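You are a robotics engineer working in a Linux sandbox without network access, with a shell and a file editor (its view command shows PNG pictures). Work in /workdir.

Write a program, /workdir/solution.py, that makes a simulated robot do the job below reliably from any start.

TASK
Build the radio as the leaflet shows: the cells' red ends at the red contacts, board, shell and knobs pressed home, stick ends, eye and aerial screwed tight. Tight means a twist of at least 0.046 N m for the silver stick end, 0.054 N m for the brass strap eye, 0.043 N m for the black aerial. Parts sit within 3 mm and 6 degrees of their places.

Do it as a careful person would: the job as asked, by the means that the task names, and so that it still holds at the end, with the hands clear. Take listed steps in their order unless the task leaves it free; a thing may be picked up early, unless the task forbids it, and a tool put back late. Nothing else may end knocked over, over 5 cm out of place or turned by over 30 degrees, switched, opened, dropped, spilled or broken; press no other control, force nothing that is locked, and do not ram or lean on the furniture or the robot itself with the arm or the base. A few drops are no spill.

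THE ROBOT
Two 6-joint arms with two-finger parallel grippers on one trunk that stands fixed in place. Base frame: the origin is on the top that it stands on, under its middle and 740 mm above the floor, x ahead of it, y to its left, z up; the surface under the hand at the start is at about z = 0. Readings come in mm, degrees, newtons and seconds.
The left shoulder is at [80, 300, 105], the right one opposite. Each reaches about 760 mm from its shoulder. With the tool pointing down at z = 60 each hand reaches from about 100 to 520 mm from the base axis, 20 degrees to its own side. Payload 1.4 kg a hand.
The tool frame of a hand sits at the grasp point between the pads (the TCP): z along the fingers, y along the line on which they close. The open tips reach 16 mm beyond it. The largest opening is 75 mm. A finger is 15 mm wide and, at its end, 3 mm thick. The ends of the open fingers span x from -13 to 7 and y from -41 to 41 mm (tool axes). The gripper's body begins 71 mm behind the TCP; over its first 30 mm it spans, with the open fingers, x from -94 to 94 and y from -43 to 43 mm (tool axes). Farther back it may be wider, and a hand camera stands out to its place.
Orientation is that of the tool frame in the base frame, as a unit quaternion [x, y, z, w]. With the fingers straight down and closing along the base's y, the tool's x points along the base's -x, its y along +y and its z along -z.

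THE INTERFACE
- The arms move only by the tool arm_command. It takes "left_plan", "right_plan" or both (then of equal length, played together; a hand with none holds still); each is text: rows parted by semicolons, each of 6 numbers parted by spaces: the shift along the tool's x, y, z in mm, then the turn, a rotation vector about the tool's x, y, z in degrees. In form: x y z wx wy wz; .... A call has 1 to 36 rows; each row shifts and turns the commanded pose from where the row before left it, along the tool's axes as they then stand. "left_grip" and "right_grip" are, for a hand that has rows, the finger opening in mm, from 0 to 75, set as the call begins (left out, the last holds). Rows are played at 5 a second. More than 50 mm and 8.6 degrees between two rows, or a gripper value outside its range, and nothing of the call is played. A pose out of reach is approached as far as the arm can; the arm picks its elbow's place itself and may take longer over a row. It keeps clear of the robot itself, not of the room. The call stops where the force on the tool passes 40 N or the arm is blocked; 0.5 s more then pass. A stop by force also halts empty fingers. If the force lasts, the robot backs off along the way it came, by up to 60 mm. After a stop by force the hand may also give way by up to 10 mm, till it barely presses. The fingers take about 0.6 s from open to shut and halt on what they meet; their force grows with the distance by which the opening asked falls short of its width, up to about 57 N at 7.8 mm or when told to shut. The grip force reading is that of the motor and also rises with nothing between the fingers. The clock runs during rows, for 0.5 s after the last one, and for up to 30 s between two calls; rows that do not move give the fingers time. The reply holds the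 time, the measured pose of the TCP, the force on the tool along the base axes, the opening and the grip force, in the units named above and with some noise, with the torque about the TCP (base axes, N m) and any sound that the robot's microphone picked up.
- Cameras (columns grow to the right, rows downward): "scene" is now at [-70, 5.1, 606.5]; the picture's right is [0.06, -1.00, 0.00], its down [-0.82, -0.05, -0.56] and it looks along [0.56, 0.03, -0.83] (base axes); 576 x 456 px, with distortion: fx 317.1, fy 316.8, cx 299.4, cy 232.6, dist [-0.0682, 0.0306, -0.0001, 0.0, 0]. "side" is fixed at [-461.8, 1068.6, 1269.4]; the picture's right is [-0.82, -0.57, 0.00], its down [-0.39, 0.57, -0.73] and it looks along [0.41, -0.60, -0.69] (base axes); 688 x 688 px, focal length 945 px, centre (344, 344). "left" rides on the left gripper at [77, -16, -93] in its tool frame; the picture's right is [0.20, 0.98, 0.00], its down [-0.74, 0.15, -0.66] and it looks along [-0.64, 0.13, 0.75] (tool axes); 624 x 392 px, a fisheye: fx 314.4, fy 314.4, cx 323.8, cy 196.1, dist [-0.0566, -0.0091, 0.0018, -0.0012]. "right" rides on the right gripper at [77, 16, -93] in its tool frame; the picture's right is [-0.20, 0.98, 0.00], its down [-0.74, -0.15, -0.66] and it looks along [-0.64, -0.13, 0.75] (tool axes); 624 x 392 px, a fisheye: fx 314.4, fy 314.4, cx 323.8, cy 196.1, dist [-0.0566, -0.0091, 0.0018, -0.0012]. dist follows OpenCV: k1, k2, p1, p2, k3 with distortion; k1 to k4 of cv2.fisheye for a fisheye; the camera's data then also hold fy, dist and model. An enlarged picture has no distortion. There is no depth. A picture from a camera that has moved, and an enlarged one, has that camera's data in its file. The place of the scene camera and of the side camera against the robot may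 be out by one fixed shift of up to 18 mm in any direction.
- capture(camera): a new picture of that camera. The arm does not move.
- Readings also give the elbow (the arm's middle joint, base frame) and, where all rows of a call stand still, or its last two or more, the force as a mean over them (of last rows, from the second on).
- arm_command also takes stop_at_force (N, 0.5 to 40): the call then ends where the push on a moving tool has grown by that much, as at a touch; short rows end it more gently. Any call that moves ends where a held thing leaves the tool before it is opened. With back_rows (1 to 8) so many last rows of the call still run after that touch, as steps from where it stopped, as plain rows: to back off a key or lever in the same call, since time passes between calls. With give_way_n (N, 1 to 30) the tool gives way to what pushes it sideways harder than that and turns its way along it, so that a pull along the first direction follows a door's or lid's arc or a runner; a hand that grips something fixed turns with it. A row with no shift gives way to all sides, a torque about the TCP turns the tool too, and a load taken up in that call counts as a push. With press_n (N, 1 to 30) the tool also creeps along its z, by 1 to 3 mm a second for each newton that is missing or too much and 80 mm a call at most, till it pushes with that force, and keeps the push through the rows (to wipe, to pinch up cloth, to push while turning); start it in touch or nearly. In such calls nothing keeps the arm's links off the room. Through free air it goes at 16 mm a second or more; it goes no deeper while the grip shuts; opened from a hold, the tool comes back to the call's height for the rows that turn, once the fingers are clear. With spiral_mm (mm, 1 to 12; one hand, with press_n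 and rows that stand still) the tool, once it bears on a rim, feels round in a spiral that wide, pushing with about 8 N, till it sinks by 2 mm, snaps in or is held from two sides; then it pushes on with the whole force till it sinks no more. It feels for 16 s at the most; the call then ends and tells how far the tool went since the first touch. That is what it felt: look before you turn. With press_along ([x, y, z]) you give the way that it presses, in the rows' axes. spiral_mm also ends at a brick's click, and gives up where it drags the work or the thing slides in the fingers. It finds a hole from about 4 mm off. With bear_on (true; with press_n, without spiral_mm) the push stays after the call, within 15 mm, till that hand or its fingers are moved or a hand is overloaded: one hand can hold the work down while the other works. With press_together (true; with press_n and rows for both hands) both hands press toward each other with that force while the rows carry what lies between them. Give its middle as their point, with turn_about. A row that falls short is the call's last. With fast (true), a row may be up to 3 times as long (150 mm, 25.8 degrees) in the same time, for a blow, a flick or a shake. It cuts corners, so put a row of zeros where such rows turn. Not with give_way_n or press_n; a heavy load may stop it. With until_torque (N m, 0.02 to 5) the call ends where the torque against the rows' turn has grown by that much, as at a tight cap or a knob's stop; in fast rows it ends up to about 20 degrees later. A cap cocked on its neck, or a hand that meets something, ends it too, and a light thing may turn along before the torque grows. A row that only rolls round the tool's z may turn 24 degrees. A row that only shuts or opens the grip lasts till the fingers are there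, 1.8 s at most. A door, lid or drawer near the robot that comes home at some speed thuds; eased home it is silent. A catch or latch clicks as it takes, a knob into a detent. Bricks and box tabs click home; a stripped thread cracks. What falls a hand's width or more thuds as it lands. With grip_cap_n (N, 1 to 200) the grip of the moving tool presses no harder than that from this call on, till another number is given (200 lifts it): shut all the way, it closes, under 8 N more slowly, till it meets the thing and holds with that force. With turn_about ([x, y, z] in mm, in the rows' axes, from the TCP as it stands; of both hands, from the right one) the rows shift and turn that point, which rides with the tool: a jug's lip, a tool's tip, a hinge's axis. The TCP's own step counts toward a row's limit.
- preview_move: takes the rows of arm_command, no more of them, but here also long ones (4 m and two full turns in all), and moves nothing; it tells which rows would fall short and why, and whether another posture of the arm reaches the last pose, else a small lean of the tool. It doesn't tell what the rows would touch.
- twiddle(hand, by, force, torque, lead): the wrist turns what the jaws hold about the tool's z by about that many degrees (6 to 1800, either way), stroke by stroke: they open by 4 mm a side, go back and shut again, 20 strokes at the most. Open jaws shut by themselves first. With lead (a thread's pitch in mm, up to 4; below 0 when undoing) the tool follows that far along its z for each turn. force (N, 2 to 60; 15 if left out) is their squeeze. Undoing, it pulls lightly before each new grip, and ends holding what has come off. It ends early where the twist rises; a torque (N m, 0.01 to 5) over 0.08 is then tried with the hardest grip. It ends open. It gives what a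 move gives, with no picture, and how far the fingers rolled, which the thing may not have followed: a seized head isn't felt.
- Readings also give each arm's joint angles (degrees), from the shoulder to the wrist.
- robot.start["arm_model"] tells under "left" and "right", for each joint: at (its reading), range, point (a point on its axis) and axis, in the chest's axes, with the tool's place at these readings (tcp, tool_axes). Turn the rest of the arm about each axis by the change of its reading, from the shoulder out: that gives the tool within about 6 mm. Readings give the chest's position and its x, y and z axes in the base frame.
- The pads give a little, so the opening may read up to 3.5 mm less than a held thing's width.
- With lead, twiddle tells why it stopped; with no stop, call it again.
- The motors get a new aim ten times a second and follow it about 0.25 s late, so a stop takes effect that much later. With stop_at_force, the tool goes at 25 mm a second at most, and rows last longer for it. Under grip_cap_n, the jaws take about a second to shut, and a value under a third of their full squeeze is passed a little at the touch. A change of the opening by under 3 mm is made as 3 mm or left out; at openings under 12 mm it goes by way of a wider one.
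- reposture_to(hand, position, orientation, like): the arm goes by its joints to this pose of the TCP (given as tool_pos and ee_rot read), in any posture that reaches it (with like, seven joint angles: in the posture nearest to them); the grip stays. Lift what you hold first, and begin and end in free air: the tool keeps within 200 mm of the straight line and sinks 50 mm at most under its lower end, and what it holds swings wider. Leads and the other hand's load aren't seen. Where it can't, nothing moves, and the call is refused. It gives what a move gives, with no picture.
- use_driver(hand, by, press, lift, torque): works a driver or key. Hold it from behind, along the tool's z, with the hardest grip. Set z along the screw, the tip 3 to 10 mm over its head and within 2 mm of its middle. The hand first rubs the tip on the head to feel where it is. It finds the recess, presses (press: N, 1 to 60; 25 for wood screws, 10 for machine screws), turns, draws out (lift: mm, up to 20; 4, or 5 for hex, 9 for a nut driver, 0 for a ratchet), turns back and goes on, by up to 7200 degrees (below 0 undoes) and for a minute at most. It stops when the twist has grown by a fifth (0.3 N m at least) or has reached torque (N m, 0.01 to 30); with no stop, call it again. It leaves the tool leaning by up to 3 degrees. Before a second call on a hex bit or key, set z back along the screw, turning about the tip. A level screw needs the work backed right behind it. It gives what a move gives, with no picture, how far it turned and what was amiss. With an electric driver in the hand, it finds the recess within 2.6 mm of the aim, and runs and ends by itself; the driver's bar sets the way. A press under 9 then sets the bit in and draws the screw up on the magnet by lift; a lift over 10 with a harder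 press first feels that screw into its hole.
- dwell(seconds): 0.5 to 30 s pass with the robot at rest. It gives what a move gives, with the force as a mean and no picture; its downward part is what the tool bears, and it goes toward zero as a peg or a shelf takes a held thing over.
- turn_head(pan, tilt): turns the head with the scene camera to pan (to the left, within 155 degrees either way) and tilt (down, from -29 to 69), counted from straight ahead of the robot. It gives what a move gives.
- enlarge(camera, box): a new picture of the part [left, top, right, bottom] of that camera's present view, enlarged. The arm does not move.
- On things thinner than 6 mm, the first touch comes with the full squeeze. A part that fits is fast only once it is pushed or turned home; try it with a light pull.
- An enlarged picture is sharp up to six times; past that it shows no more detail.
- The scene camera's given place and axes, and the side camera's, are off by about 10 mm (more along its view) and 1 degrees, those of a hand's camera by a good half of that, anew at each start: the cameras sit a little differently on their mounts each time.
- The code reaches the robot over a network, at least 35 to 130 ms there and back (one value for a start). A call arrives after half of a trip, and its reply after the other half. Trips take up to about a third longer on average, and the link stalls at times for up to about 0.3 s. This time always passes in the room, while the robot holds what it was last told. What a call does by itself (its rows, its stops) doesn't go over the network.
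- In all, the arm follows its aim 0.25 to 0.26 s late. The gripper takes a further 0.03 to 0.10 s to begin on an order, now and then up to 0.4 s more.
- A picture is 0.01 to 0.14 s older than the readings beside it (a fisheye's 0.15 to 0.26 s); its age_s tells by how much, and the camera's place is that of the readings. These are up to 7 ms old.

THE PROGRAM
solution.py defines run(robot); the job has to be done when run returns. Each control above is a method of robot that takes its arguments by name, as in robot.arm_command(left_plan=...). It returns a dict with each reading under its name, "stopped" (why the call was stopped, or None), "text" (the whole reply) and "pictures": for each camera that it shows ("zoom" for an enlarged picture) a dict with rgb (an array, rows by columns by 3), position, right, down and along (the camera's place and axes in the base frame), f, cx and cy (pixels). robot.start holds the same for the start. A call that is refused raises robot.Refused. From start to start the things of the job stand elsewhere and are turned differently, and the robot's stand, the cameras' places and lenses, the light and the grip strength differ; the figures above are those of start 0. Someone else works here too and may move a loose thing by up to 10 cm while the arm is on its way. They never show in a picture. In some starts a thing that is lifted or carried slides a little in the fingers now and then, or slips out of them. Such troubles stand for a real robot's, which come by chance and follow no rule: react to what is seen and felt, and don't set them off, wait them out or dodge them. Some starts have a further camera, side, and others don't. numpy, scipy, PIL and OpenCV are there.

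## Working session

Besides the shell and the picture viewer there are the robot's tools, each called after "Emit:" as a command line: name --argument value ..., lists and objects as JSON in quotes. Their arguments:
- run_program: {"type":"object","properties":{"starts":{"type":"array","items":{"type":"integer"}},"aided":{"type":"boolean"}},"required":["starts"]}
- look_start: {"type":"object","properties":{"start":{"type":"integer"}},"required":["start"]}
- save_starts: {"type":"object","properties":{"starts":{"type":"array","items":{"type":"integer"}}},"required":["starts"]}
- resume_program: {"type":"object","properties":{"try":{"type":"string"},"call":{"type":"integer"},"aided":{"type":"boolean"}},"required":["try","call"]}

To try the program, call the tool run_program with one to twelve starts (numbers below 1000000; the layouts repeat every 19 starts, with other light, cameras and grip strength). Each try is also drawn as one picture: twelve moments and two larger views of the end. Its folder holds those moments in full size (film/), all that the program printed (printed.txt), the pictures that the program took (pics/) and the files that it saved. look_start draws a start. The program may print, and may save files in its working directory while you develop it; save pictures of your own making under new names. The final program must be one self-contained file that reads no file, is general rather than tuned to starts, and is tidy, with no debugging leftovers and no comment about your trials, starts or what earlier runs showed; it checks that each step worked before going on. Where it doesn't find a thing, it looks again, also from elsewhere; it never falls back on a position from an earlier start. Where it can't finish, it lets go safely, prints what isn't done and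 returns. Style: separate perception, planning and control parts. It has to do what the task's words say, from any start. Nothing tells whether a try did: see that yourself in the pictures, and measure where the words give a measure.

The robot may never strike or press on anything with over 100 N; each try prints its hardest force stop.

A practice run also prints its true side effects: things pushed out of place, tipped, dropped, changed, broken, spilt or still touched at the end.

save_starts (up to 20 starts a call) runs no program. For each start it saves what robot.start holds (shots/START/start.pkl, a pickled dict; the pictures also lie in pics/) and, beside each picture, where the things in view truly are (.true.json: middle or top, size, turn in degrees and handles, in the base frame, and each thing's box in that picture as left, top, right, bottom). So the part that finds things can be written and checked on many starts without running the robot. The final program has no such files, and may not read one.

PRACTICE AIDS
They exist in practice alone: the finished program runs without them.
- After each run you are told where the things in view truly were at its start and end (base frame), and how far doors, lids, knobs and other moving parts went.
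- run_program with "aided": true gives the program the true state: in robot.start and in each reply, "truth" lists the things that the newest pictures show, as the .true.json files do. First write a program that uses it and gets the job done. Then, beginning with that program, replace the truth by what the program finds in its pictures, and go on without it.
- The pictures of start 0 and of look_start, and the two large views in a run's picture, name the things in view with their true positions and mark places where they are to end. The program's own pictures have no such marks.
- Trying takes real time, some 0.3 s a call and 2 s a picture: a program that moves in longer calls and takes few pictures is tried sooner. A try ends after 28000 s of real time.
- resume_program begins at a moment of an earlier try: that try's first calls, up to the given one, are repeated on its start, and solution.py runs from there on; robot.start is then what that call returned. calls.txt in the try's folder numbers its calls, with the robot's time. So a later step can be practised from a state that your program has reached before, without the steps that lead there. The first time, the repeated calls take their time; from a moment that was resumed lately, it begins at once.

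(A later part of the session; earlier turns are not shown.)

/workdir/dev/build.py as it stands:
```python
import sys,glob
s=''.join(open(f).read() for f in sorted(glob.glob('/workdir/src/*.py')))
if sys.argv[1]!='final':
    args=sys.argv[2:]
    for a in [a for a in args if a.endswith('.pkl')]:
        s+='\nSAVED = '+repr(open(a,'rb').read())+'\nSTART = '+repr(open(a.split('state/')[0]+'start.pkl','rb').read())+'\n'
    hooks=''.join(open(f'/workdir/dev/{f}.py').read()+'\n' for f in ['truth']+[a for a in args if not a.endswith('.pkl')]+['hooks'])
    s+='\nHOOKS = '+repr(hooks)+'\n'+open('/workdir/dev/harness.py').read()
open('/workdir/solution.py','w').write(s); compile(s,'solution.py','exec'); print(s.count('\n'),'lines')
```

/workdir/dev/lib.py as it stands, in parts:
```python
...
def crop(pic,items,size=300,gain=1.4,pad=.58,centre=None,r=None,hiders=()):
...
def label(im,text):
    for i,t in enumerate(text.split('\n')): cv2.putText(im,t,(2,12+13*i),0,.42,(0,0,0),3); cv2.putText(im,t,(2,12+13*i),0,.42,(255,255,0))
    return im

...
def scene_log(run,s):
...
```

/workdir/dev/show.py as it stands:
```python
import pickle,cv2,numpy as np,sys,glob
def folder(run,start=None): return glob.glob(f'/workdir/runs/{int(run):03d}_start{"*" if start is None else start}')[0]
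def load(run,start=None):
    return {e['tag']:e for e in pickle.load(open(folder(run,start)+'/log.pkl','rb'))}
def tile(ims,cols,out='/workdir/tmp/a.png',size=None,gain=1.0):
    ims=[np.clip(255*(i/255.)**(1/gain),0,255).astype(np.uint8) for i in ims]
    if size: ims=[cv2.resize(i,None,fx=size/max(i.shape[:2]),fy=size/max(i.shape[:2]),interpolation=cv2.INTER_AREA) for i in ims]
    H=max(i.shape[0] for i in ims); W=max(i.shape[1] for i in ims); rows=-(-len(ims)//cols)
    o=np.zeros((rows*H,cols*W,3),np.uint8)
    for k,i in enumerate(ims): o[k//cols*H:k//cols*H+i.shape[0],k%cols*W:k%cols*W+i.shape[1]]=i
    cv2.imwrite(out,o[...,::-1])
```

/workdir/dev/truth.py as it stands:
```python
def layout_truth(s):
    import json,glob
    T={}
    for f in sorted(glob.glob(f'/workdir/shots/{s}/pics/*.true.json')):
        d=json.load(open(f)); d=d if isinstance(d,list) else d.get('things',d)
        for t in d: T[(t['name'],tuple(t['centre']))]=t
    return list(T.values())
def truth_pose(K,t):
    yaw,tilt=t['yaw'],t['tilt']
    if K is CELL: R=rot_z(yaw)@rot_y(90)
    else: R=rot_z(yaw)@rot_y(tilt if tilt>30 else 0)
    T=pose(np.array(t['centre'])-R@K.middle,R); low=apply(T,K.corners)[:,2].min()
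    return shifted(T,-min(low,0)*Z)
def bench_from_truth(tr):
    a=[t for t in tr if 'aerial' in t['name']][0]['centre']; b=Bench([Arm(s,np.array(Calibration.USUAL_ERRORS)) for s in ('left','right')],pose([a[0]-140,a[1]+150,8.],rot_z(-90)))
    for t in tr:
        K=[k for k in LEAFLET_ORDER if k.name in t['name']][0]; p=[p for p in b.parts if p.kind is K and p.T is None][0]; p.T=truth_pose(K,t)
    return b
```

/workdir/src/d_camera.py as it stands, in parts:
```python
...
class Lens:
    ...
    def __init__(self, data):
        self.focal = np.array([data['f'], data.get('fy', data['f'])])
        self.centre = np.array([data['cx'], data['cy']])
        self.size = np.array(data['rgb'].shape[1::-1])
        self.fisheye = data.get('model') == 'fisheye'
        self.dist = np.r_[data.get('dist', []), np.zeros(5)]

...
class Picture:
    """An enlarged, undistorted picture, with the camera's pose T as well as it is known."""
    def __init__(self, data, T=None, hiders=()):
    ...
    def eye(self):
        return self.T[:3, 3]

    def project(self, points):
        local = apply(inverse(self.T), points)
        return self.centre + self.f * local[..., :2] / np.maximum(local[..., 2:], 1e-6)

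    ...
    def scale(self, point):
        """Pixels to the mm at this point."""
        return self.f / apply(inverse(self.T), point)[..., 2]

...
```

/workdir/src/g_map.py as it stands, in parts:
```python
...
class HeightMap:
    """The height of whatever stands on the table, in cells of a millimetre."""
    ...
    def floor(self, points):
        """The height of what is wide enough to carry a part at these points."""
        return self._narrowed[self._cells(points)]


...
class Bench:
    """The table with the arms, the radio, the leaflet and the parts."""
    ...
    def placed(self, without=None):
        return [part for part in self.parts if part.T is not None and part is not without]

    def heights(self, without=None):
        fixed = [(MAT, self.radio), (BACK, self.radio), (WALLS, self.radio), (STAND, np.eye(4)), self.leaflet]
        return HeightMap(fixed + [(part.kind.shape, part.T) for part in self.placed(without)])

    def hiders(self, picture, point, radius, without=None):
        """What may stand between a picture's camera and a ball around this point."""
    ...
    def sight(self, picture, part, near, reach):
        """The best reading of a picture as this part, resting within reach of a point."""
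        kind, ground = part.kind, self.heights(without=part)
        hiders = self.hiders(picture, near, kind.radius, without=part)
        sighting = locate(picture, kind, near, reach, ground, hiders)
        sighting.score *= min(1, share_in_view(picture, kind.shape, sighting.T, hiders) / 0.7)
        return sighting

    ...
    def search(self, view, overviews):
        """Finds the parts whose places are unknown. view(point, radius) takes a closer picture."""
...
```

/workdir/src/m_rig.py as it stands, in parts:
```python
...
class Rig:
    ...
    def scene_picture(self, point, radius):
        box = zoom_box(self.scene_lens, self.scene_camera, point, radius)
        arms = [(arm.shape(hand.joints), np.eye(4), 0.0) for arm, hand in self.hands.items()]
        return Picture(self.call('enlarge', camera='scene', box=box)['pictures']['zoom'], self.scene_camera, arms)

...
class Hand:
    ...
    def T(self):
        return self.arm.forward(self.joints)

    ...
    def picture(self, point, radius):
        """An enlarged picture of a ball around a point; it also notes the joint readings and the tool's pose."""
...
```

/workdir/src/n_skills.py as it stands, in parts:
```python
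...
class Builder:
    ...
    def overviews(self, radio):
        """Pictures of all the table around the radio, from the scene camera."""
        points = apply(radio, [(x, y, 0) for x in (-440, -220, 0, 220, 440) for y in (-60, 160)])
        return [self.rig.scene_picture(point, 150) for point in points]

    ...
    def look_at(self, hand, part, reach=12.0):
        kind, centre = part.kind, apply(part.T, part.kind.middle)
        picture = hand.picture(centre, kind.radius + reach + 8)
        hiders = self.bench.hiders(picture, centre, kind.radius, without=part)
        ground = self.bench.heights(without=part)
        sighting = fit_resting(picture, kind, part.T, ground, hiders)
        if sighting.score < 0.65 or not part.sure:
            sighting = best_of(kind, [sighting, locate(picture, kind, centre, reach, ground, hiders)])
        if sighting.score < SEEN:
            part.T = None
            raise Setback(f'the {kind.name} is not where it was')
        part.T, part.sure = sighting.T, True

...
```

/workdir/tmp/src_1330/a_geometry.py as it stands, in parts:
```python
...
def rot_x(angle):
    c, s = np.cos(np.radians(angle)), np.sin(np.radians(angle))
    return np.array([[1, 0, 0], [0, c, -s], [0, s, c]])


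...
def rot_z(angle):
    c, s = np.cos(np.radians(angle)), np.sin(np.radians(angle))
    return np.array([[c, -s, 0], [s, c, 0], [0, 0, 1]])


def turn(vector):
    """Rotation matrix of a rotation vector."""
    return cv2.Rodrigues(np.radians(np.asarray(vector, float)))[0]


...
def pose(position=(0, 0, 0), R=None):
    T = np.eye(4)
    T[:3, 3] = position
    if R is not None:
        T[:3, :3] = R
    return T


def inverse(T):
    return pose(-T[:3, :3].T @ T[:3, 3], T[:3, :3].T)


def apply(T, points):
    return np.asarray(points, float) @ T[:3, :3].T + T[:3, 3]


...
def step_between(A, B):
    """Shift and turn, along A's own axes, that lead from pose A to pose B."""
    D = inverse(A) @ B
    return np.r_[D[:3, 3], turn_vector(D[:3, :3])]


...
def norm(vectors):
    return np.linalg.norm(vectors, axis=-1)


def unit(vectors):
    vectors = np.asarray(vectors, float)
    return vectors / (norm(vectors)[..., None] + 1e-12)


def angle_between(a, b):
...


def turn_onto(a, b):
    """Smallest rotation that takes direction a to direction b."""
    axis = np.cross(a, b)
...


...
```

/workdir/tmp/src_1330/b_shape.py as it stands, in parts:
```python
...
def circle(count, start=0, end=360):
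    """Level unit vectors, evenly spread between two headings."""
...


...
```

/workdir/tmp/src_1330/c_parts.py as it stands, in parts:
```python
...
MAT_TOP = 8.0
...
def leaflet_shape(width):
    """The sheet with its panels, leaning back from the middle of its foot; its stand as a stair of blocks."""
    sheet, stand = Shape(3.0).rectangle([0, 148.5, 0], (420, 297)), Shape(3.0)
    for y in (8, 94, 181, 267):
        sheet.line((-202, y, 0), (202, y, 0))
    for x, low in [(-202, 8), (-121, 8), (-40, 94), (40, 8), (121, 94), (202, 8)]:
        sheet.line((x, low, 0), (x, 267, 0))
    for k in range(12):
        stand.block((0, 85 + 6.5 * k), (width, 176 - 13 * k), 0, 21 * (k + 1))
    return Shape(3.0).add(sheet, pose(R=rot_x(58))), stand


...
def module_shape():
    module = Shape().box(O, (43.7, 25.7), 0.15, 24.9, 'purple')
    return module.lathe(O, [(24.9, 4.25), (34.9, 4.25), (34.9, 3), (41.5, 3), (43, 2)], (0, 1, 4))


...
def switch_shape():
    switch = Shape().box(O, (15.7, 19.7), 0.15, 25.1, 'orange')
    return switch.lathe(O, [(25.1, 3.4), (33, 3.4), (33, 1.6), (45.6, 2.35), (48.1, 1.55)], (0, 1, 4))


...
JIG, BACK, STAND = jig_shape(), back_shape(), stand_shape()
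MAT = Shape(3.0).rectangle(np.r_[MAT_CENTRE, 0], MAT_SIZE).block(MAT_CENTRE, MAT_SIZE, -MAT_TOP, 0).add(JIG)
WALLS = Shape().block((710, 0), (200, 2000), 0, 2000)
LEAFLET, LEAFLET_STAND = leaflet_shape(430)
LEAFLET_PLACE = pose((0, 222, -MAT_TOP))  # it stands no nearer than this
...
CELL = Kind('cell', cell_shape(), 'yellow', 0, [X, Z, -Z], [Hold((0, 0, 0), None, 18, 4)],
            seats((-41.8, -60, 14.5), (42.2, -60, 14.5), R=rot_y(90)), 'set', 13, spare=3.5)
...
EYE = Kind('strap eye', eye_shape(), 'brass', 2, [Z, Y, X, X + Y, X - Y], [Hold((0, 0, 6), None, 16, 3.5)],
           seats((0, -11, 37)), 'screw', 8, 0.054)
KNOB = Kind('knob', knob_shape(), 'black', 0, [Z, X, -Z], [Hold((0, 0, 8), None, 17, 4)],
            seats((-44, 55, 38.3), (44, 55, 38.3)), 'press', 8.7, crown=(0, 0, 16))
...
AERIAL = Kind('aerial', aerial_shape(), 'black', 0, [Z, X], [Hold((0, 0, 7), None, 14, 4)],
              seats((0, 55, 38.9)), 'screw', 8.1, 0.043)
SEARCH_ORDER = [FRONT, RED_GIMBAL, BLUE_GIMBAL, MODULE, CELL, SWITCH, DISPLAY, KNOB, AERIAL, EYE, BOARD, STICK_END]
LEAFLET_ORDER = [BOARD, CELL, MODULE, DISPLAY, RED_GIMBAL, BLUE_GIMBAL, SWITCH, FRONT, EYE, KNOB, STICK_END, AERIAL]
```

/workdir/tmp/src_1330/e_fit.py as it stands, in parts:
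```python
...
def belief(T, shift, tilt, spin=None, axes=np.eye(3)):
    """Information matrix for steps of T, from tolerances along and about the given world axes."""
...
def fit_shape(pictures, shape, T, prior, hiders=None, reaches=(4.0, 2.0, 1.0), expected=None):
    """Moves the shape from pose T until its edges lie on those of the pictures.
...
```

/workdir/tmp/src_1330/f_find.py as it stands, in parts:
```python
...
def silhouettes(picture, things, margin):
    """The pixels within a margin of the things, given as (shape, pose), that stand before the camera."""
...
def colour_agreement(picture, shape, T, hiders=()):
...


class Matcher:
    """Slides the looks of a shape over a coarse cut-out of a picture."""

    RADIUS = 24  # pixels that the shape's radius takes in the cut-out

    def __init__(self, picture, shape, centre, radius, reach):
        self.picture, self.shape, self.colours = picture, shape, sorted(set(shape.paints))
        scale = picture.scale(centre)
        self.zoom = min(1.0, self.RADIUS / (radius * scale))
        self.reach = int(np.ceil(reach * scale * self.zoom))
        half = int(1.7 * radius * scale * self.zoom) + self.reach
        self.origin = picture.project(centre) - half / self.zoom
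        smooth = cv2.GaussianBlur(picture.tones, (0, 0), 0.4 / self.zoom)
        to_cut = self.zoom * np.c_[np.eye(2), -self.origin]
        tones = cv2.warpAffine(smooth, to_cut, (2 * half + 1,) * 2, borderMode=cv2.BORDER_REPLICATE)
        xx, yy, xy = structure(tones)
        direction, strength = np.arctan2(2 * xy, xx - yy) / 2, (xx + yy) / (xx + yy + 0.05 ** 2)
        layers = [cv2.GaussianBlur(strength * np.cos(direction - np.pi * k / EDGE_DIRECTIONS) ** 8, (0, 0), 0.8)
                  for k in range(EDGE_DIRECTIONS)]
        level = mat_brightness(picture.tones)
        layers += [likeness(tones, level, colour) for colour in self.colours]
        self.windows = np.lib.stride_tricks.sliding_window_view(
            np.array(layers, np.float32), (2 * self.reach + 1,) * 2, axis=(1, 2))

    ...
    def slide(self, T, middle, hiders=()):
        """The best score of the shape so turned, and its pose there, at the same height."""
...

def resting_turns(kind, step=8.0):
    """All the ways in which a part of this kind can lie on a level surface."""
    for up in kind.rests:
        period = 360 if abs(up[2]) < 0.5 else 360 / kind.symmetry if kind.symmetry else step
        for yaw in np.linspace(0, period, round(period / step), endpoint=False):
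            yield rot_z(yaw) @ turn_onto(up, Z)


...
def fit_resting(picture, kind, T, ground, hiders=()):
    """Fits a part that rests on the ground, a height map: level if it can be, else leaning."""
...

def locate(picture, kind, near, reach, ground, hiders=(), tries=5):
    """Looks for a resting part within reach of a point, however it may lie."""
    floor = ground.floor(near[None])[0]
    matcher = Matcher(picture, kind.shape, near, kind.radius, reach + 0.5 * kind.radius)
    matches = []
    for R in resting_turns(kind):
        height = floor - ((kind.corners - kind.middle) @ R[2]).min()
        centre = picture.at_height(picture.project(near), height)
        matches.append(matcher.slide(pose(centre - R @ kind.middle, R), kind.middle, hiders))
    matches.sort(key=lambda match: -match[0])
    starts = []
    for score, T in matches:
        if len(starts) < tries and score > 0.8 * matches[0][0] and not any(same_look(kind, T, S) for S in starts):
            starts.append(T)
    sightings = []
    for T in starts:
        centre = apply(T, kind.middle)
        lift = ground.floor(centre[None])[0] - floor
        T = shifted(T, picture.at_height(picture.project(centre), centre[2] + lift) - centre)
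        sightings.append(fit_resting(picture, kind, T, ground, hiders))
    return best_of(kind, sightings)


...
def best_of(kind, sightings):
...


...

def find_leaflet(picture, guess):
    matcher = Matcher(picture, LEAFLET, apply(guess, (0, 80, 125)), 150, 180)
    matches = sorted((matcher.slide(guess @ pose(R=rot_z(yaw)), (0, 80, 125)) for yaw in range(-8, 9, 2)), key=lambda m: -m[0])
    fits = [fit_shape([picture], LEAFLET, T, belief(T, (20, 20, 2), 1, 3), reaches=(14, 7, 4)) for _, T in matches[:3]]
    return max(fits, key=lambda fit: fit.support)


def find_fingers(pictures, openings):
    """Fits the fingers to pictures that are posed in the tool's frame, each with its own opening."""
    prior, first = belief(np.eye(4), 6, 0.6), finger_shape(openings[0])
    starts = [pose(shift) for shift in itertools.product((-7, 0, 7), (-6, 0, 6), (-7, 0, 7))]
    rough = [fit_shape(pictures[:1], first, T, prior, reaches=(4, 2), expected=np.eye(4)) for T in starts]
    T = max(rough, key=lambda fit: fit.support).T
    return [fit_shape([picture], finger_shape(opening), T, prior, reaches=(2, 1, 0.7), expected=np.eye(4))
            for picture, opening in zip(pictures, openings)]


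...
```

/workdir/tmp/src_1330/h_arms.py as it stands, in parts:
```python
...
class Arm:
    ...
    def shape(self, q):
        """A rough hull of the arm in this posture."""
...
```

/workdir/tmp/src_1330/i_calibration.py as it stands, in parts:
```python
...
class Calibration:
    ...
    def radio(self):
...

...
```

View /workdir/tmp/a.png

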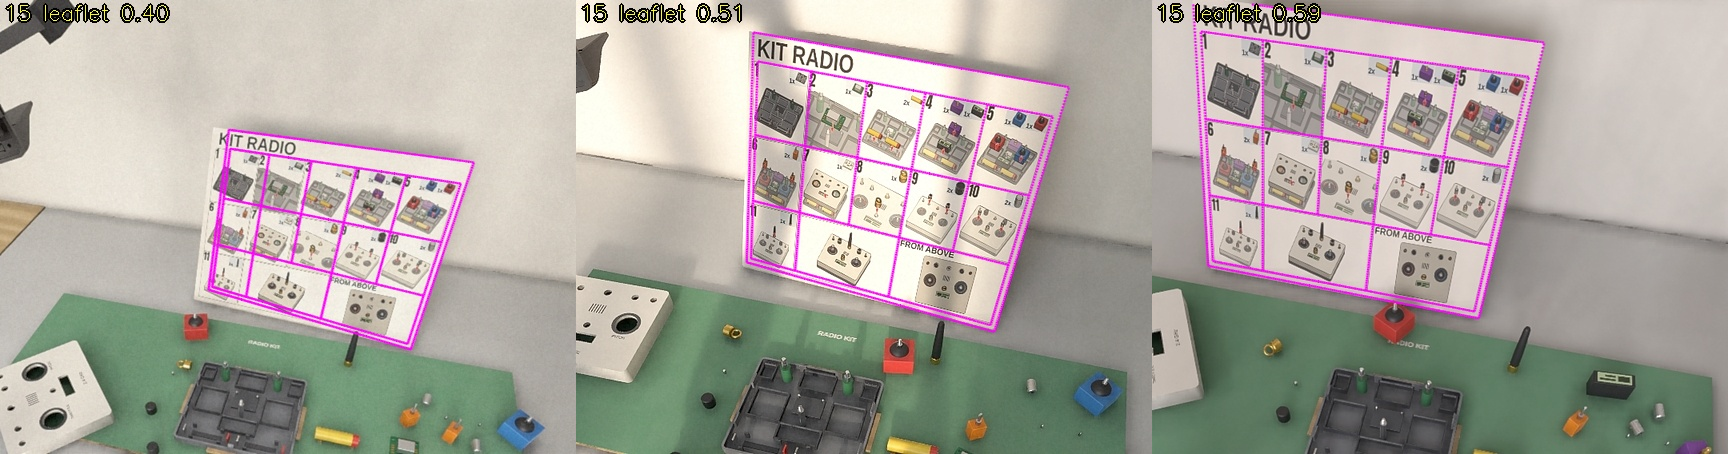

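```bash
cd /workdir; cat > dev/ed.py <<'E'
def sub(f,a,b):
    f='/workdir/src/'+[x for x in __import__('os').listdir('/workdir/src') if x.startswith(f)][0] if '/' not in f else '/workdir/'+f
    s=open(f).read(); assert s.count(a)==1,(f,s.count(a),a); open(f,'w').write(s.replace(a,b))
def cut(f,a,b,new):
    f='/workdir/src/'+[x for x in __import__('os').listdir('/workdir/src') if x.startswith(f)][0] if '/' not in f else '/workdir/'+f
    s=open(f).read(); assert s.count(a)==1,(f,s.count(a),a); i=s.index(a); j=s.index(b,i+1) if b else len(s); open(f,'w').write(s[:i]+new+s[j:])
E
export PYTHONPATH=$PYTHONPATH:/workdir/dev OMP_NUM_THREADS=1; python - <<'E'
from ed import *
sub('c_',"pose(R=rot_x(58))","pose(11 * Z, rot_x(59))")
sub('c_',"0, 21 * (k + 1))","0, 12 + 21.5 * (k + 1))")
sub('c_',"(34.9, 3), (41.5, 3), (43, 2)], (0, 1, 4))","(34.9, 3), (41.5, 3), (43, 2)], (0, 1, 4), 'brass')")
sub('c_',"(45.6, 2.35), (48.1, 1.55)], (0, 1, 4))","(45.6, 2.35), (48.1, 1.55)], (0, 1, 4), 'silver')")
cut('f_','def find_leaflet','def find_fingers','''def find_leaflet(picture, guess):
    matcher = Matcher(picture, LEAFLET, apply(guess, (0, 80, 135)), 150, 180)
    starts = [matcher.slide(guess @ pose(R=rot_z(yaw)), (0, 80, 135))[1] for yaw in range(-15, 16, 3)]
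    fits = [fit_shape([picture], LEAFLET, T, belief(T, (20, 20, 0.7), 0.2, 3), reaches=(14, 7, 4)) for T in starts]
    return max(fits, key=lambda fit: fit.support)


''')
sub('f_','''def resting_turns(kind, step=8.0):
    """All the ways in which a part of this kind can lie on a level surface."""
    for up in kind.rests:
        period = 360 if abs(up[2]) < 0.5 else 360 / kind.symmetry if kind.symmetry else step
        for yaw in np.linspace(0, period, round(period / step), endpoint=False):
            yield rot_z(yaw) @ turn_onto(up, Z)
''','''def resting_turns(kind, uphill, step=8.0):
    """All the ways in which a part of this kind can lie level, or stand leaning where the ground has a step."""
    for up in kind.rests:
        period = 360 if abs(up[2]) < 0.5 else 360 / kind.symmetry if kind.symmetry else step
        for yaw in np.linspace(0, period, round(period / step), endpoint=False):
            yield rot_z(yaw) @ turn_onto(up, Z)
            if up is kind.rests[0] and norm(uphill) > 0.5 and kind.radius > 15:
                yield turn(13 * np.cross(unit(uphill), Z)) @ rot_z(yaw) @ turn_onto(up, Z)
''')
sub('f_','''    for R in resting_turns(kind):
''','''    for R in resting_turns(kind, np.minimum(ground.floor(near + kind.radius * circle(24)), MAT_TOP) @ circle(24) / 24):
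''')
sub('g_','''    def heights(self, without=None):
        fixed = [(MAT, self.radio), (BACK, self.radio), (WALLS, self.radio), (STAND, np.eye(4)), self.leaflet]
        return HeightMap(fixed + [(part.kind.shape, part.T) for part in self.placed(without)])
''','''    def heights(self, without=None, loose=True):
        fixed = [(MAT, self.radio), (BACK, self.radio), (WALLS, self.radio), (STAND, np.eye(4)), self.leaflet]
        return HeightMap(fixed + [(part.kind.shape, part.T) for part in self.placed(without) if loose or part.seat is not None])

    def ground(self):
        """The heights of what a loose part can rest on."""
        return self.heights(loose=False)
''')
sub('g_',"kind, ground = part.kind, self.heights(without=part)","kind, ground = part.kind, self.ground()")
E
cat > tmp/s6.py <<'E'
exec(open('/workdir/dev/lib.py').read())
exec(open('/workdir/dev/truth.py').read())
import time
from multiprocessing import Pool
from show import folder
def job(a):
    run,s=a; t0=time.time(); old,pics=scene_log(run,s); tr=layout_truth(s%19); true=bench_from_truth(tr); M=true.radio@inverse(old.radio); out=[]; ims=[]
    L=pickle.load(open(folder(run,s)+'/log.pkl','rb')); e=L['pics'][L['n']-1]; d=pickle.load(open(glob.glob(folder(run,s)+'/state/*')[0],'rb'))
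    p=Picture(dict(rgb=cv2.imdecode(e['jpg'],1),f=e['f'],cx=e['centre'][0],cy=e['centre'][1]),d['cam']); guess=old.radio@LEAFLET_PLACE@pose(20*Y); f=find_leaflet(p,guess)
    out.append(f'leaf {f.support:.2f} {step_between(guess,f.T).round()}')
    b=Bench(old.arms,old.radio); b.leaflet=(LEAFLET_STAND,f.T); n=[0]
    def view(p,r): n[0]+=1; return max(pics,key=lambda q:(min(np.r_[q.project(p),q.size-q.project(p)].min()/q.scale(p),.75*r),q.scale(p)))
    b.search(view,pics[:10])
    for part in b.parts:
        k=part.kind
        if part.T is None: out.append(k.name+' MISSING'); continue
        c=apply(part.T,k.middle); t=min([t for t in tr if k.name in t['name']],key=lambda t:norm(apply(M,c)-t['centre'])); d=apply(M,c)-t['centre']
        tilt=angle_between(part.T[:3,2],Z); bad=norm(d)>3.5 or (k is not CELL and abs(tilt-t['tilt'])>12)
        if bad: out.append(f'{k.name} {d.round()} {tilt:.0f}/{t["tilt"]}'); ims.append(label(crop(view(c,30),[(k.shape,part.T)],200,centre=c,r=k.radius*1.5+5),f'{s} {k.name}\n{norm(d):.0f} {tilt:.0f}/{t["tilt"]}'))
    pickle.dump(dict(M=M,leaflet=M@f.T,parts=[None if p.T is None else M@p.T for p in b.parts]),open(f'tmp/lay{s%19}.pkl','wb'))
    return f'{s} '+' | '.join(out)+f' {n} {time.time()-t0:.0f}s',ims
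if __name__=='__main__':
    I=[]
    for r,ims in Pool(2).imap(job,[(21 if int(a)<67 else 22,int(a)) for a in sys.argv[1:]]): print(r,flush=True); I+=ims
    if I: tile(I,8)
E
python tmp/s6.py 57 58 59 60 61 62 63 64 65 66
```

```text
57 leaf 0.57 [-51.  11.   1.  -0.  -0.  -1.] | switch [15. 17.  3.] 92/90 [52] 71s
58 leaf 0.52 [ 46. -23.   1.  -0.  -0.  -5.] | switch [ 11.  -5. -14.] 101/0 [46] 79s
59 leaf 0.59 [-12.   7.   1.  -0.  -1.  -1.] [67] 113s
60 leaf 0.57 [17. -6.  2. -0. -1. -6.] | radio module [ 6. -5. -0.] 90/0 | knob [ 158. -286.    1.] 90/0 [76] 101s
61 leaf 0.63 [ 87. -11.  -0.   0.   1.  -2.] | switch [ 13.  -8. -14.] 89/0 [56] 86s
62 leaf 0.60 [-121.  -21.    1.   -0.   -1.   -2.] | switch [ 10.  -6. -14.] 101/0 [56] 72s
63 leaf 0.62 [-12.   3.   0.  -0.  -0.  -5.] | cell MISSING [48] 52s
64 leaf 0.54 [ 1. 14.  0. -0.  0. -0.] | cell MISSING [59] 84s
65 leaf 0.57 [-83.  10.   0.  -0.  -0.   2.] [43] 58s
66 leaf 0.63 [-19. -10.   0.  -0.  -0.   1.] [59] 59s
```

View /workdir/tmp/a.png

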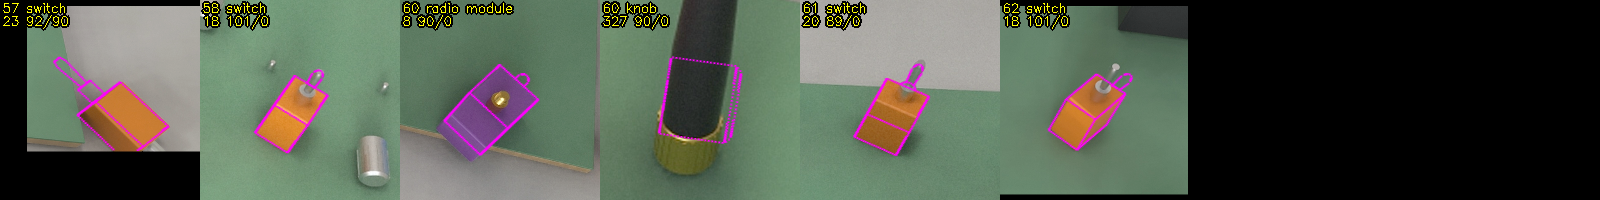

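```bash
cd /workdir; export PYTHONPATH=$PYTHONPATH:/workdir/dev OMP_NUM_THREADS=1; cat > tmp/s7.py <<'E'
exec(open('/workdir/dev/lib.py').read())
exec(open('/workdir/dev/truth.py').read())
from multiprocessing import Pool
_j=judge; REC=[]
def judge(p,k,f,h=()):
    s=_j(p,k,f,h); REC.append((angle_between(f.T[:3,2],Z),f.support,colour_agreement(p,k.shape,f.T,h),f.length)); return s
def job(s):
    b,pics=scene_log(21,s); tr=layout_truth(s%19); true=bench_from_truth(tr); M=true.radio@inverse(b.radio); out=[]
    for part,pic in zip(b.placed(),pics[-16:]):
        k=part.kind
        if k.name not in sys.argv[1]: continue
        c=apply(part.T,k.middle); t=min([t for t in tr if k.name in t['name']],key=lambda t:norm(apply(M,c)-t['centre'])); REC.clear()
        if norm(apply(M,c)-t['centre'])>15: continue
        r=b.sight(pic,part,c,k.radius/2); out.append(f'{s} {k.name[:6]} true {t["tilt"]} got {angle_between(r.T[:3,2],Z):.0f}: '+' '.join(f'{a:.0f}:{b:.2f},{c:.2f},{l:.0f}' for a,b,c,l in REC))
    return '\n'.join(out)
print('\n'.join(Pool(2).map(job,range(57,67))))
E
python tmp/s7.py "switch radio module"
```

```text
57 radio  true 0 got 0: 0:0.74,0.52,375 89:0.52,0.57,336 0:0.73,0.52,375 91:0.49,0.51,365
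57 switch true 0 got 1: 1:0.79,0.62,272 5:0.41,0.55,277 90:0.30,0.52,242
57 switch true 90 got 89: 89:0.70,0.81,150 89:0.71,0.85,151
58 radio  true 0 got 0: 0:0.77,0.62,375 92:0.58,0.56,341 0:0.77,0.62,375 95:0.33,0.88,292 88:0.54,0.54,357
58 switch true 0 got 0: 0:0.76,0.52,268 0:0.54,0.42,269 90:0.36,0.55,233
58 switch true 0 got 102: 102:0.76,0.39,233 1:0.84,0.29,283 90:0.41,0.32,247 1:0.84,0.29,283
59 radio  true 0 got 0: 0:0.77,0.63,371 91:0.62,0.53,341 91:0.28,0.91,303 89:0.58,0.49,357
59 switch true 0 got 0: 0:0.75,0.71,268 107:0.42,0.75,212 0:0.34,0.82,268 0:0.52,0.59,269
59 switch true 0 got 0: 13:0.38,0.77,221 0:0.76,0.47,269 0:0.75,0.47,268 8:0.39,0.54,267 0:0.47,0.79,267
60 radio  true 0 got 90: 90:0.62,0.89,314 1:0.78,0.59,380 89:0.55,0.53,388 2:0.73,0.59,379 91:0.52,0.56,358
60 switch true 0 got 0: 0:0.80,0.47,269 4:0.55,0.28,268
60 switch true 90 got 90: 90:0.69,0.70,244 90:0.31,0.86,245 91:0.56,0.59,266
61 radio  true 0 got 1: 1:0.76,0.46,369 88:0.67,0.46,324 92:0.61,0.39,368 1:0.76,0.45,369
61 switch true 0 got 89: 89:0.77,0.76,247 0:0.87,0.58,282
61 switch true 0 got 0: 0:0.80,0.53,269 90:0.37,0.70,225
62 radio  true 0 got 1: 1:0.69,0.67,370 88:0.57,0.69,326 4:0.63,0.67,369
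62 switch true 0 got 0: 0:0.74,0.70,270 1:0.45,0.60,268 90:0.35,0.84,291 0:0.74,0.70,268 90:0.35,0.83,289
62 switch true 0 got 1: 105:0.62,0.51,212 1:0.76,0.41,271 0:0.56,0.39,278 90:0.44,0.51,246 1:0.76,0.41,271
63 radio  true 15 got 14: 14:0.74,0.95,267
63 switch true 0 got 0: 0:0.75,0.64,270 2:0.47,0.51,269
63 switch true 0 got 0: 0:0.74,0.53,269 91:0.28,0.59,230 1:0.44,0.37,267 0:0.53,0.42,269
64 radio  true 0 got 0: 0:0.77,0.62,375 90:0.60,0.60,340 1:0.77,0.62,375 90:0.55,0.55,359
64 switch true 0 got 0: 0:0.72,0.72,268 90:0.33,0.85,233 0:0.44,0.71,268
64 switch true 90 got 89: 90:0.69,0.71,247 89:0.75,0.64,276 91:0.48,0.69,277 91:0.43,0.76,283
65 radio  true 0 got 0: 0:0.77,0.58,375 89:0.56,0.61,334 91:0.51,0.54,365
65 switch true 0 got 0: 0:0.74,0.58,267 1:0.32,0.52,267
65 switch true 0 got 1: 1:0.78,0.49,267 90:0.33,0.65,232
66 radio  true 0 got 0: 100:0.60,0.88,291 0:0.80,0.59,379 90:0.54,0.44,348 1:0.80,0.59,379 99:0.58,0.88,295
66 switch true 0 got 105: 105:0.65,0.77,211 1:0.79,0.51,271 2:0.40,0.35,268
66 switch true 0 got 1: 91:0.67,0.73,250 1:0.82,0.53,283
```

```bash
cd /workdir; export PYTHONPATH=$PYTHONPATH:/workdir/dev OMP_NUM_THREADS=1; python - <<'E'
from ed import *
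sub('c_',"(0, 1, 4), 'brass')","(0, 1, 4))")
sub('c_',"(0, 1, 4), 'silver')","(0, 1, 4))")
sub('c_',"DISPLAY, KNOB, AERIAL, EYE","DISPLAY, AERIAL, KNOB, EYE")
sub('f_','''    """Slides the looks of a shape over a coarse cut-out of a picture."""''','''    """Slides the looks of a shape over a coarse cut-out of a picture, but not over other things, given as (shape, pose)."""''')
sub('f_',"def __init__(self, picture, shape, centre, radius, reach):","def __init__(self, picture, shape, centre, radius, reach, others=()):")
sub('f_','''        self.windows = np.lib.stride_tricks.sliding_window_view(
            np.array(layers, np.float32), (2''','''        covered = cv2.warpAffine(silhouettes(picture, others, 0).astype(np.float32), to_cut, tones.shape[:2])
        self.windows = np.lib.stride_tricks.sliding_window_view(
            np.array(layers, np.float32) * (1 - 0.7 * covered), (2''')
sub('f_',"def locate(picture, kind, near, reach, ground, hiders=(), tries=5):","def locate(picture, kind, near, reach, ground, hiders, others, tries=6):")
sub('f_',"reach + 0.5 * kind.radius)","reach + 0.5 * kind.radius, others)")
sub('g_',"sighting = locate(picture, kind, near, reach, ground, hiders)","others = [(other.kind.shape, other.T) for other in self.placed(part)]\n        sighting = locate(picture, kind, near, reach, ground, hiders, others)")
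sub('n_','''        points = apply(radio, [(x, y, 0) for x in (-440, -220, 0, 220, 440) for y in (-60, 160)])
        return [self.rig.scene_picture(point, 150) for point in points]''','''        return [self.rig.scene_picture((x, radio[1, 3] + y, MAT_TOP), 150) for x in (150, 310, 470) for y in range(-440, 441, 220)]''')
sub('n_','''        hiders = self.bench.hiders(picture, centre, kind.radius, without=part)
        ground = self.bench.heights(without=part)
        sighting = fit_resting(picture, kind, part.T, ground, hiders)
        if sighting.score < 0.65 or not part.sure:
            sighting = best_of(kind, [sighting, locate(picture, kind, centre, reach, ground, hiders)])''','''        sighting = fit_resting(picture, kind, part.T, self.bench.ground(), self.bench.hiders(picture, centre, kind.radius, part))
        if sighting.score < 0.65 or not part.sure:
            sighting = best_of(kind, [sighting, self.bench.sight(picture, part, centre, reach)])''')
E
python tmp/s6.py 57 58 60 61 62 64 66; python dev/build.py dev x6
```

```text
57 leaf 0.57 [-51.  11.   1.  -0.  -0.  -1.] | switch [-2.  2.  3.] 89/90 [43] 46s
58 leaf 0.52 [ 46. -23.   1.  -0.  -0.  -5.] [34] 45s
60 leaf 0.57 [17. -6.  2. -0. -1. -6.] | knob [-1. -1.  1.] 97/0 [65] 63s
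61 leaf 0.63 [ 87. -11.  -0.   0.   1.  -2.] [36] 52s
62 leaf 0.60 [-121.  -21.    1.   -0.   -1.   -2.] [44] 43s
64 leaf 0.54 [ 1. 14.  0. -0.  0. -0.] [28] 43s
66 leaf 0.63 [-19. -10.   0.  -0.  -0.   1.] [36] 38s
2490 lines
```

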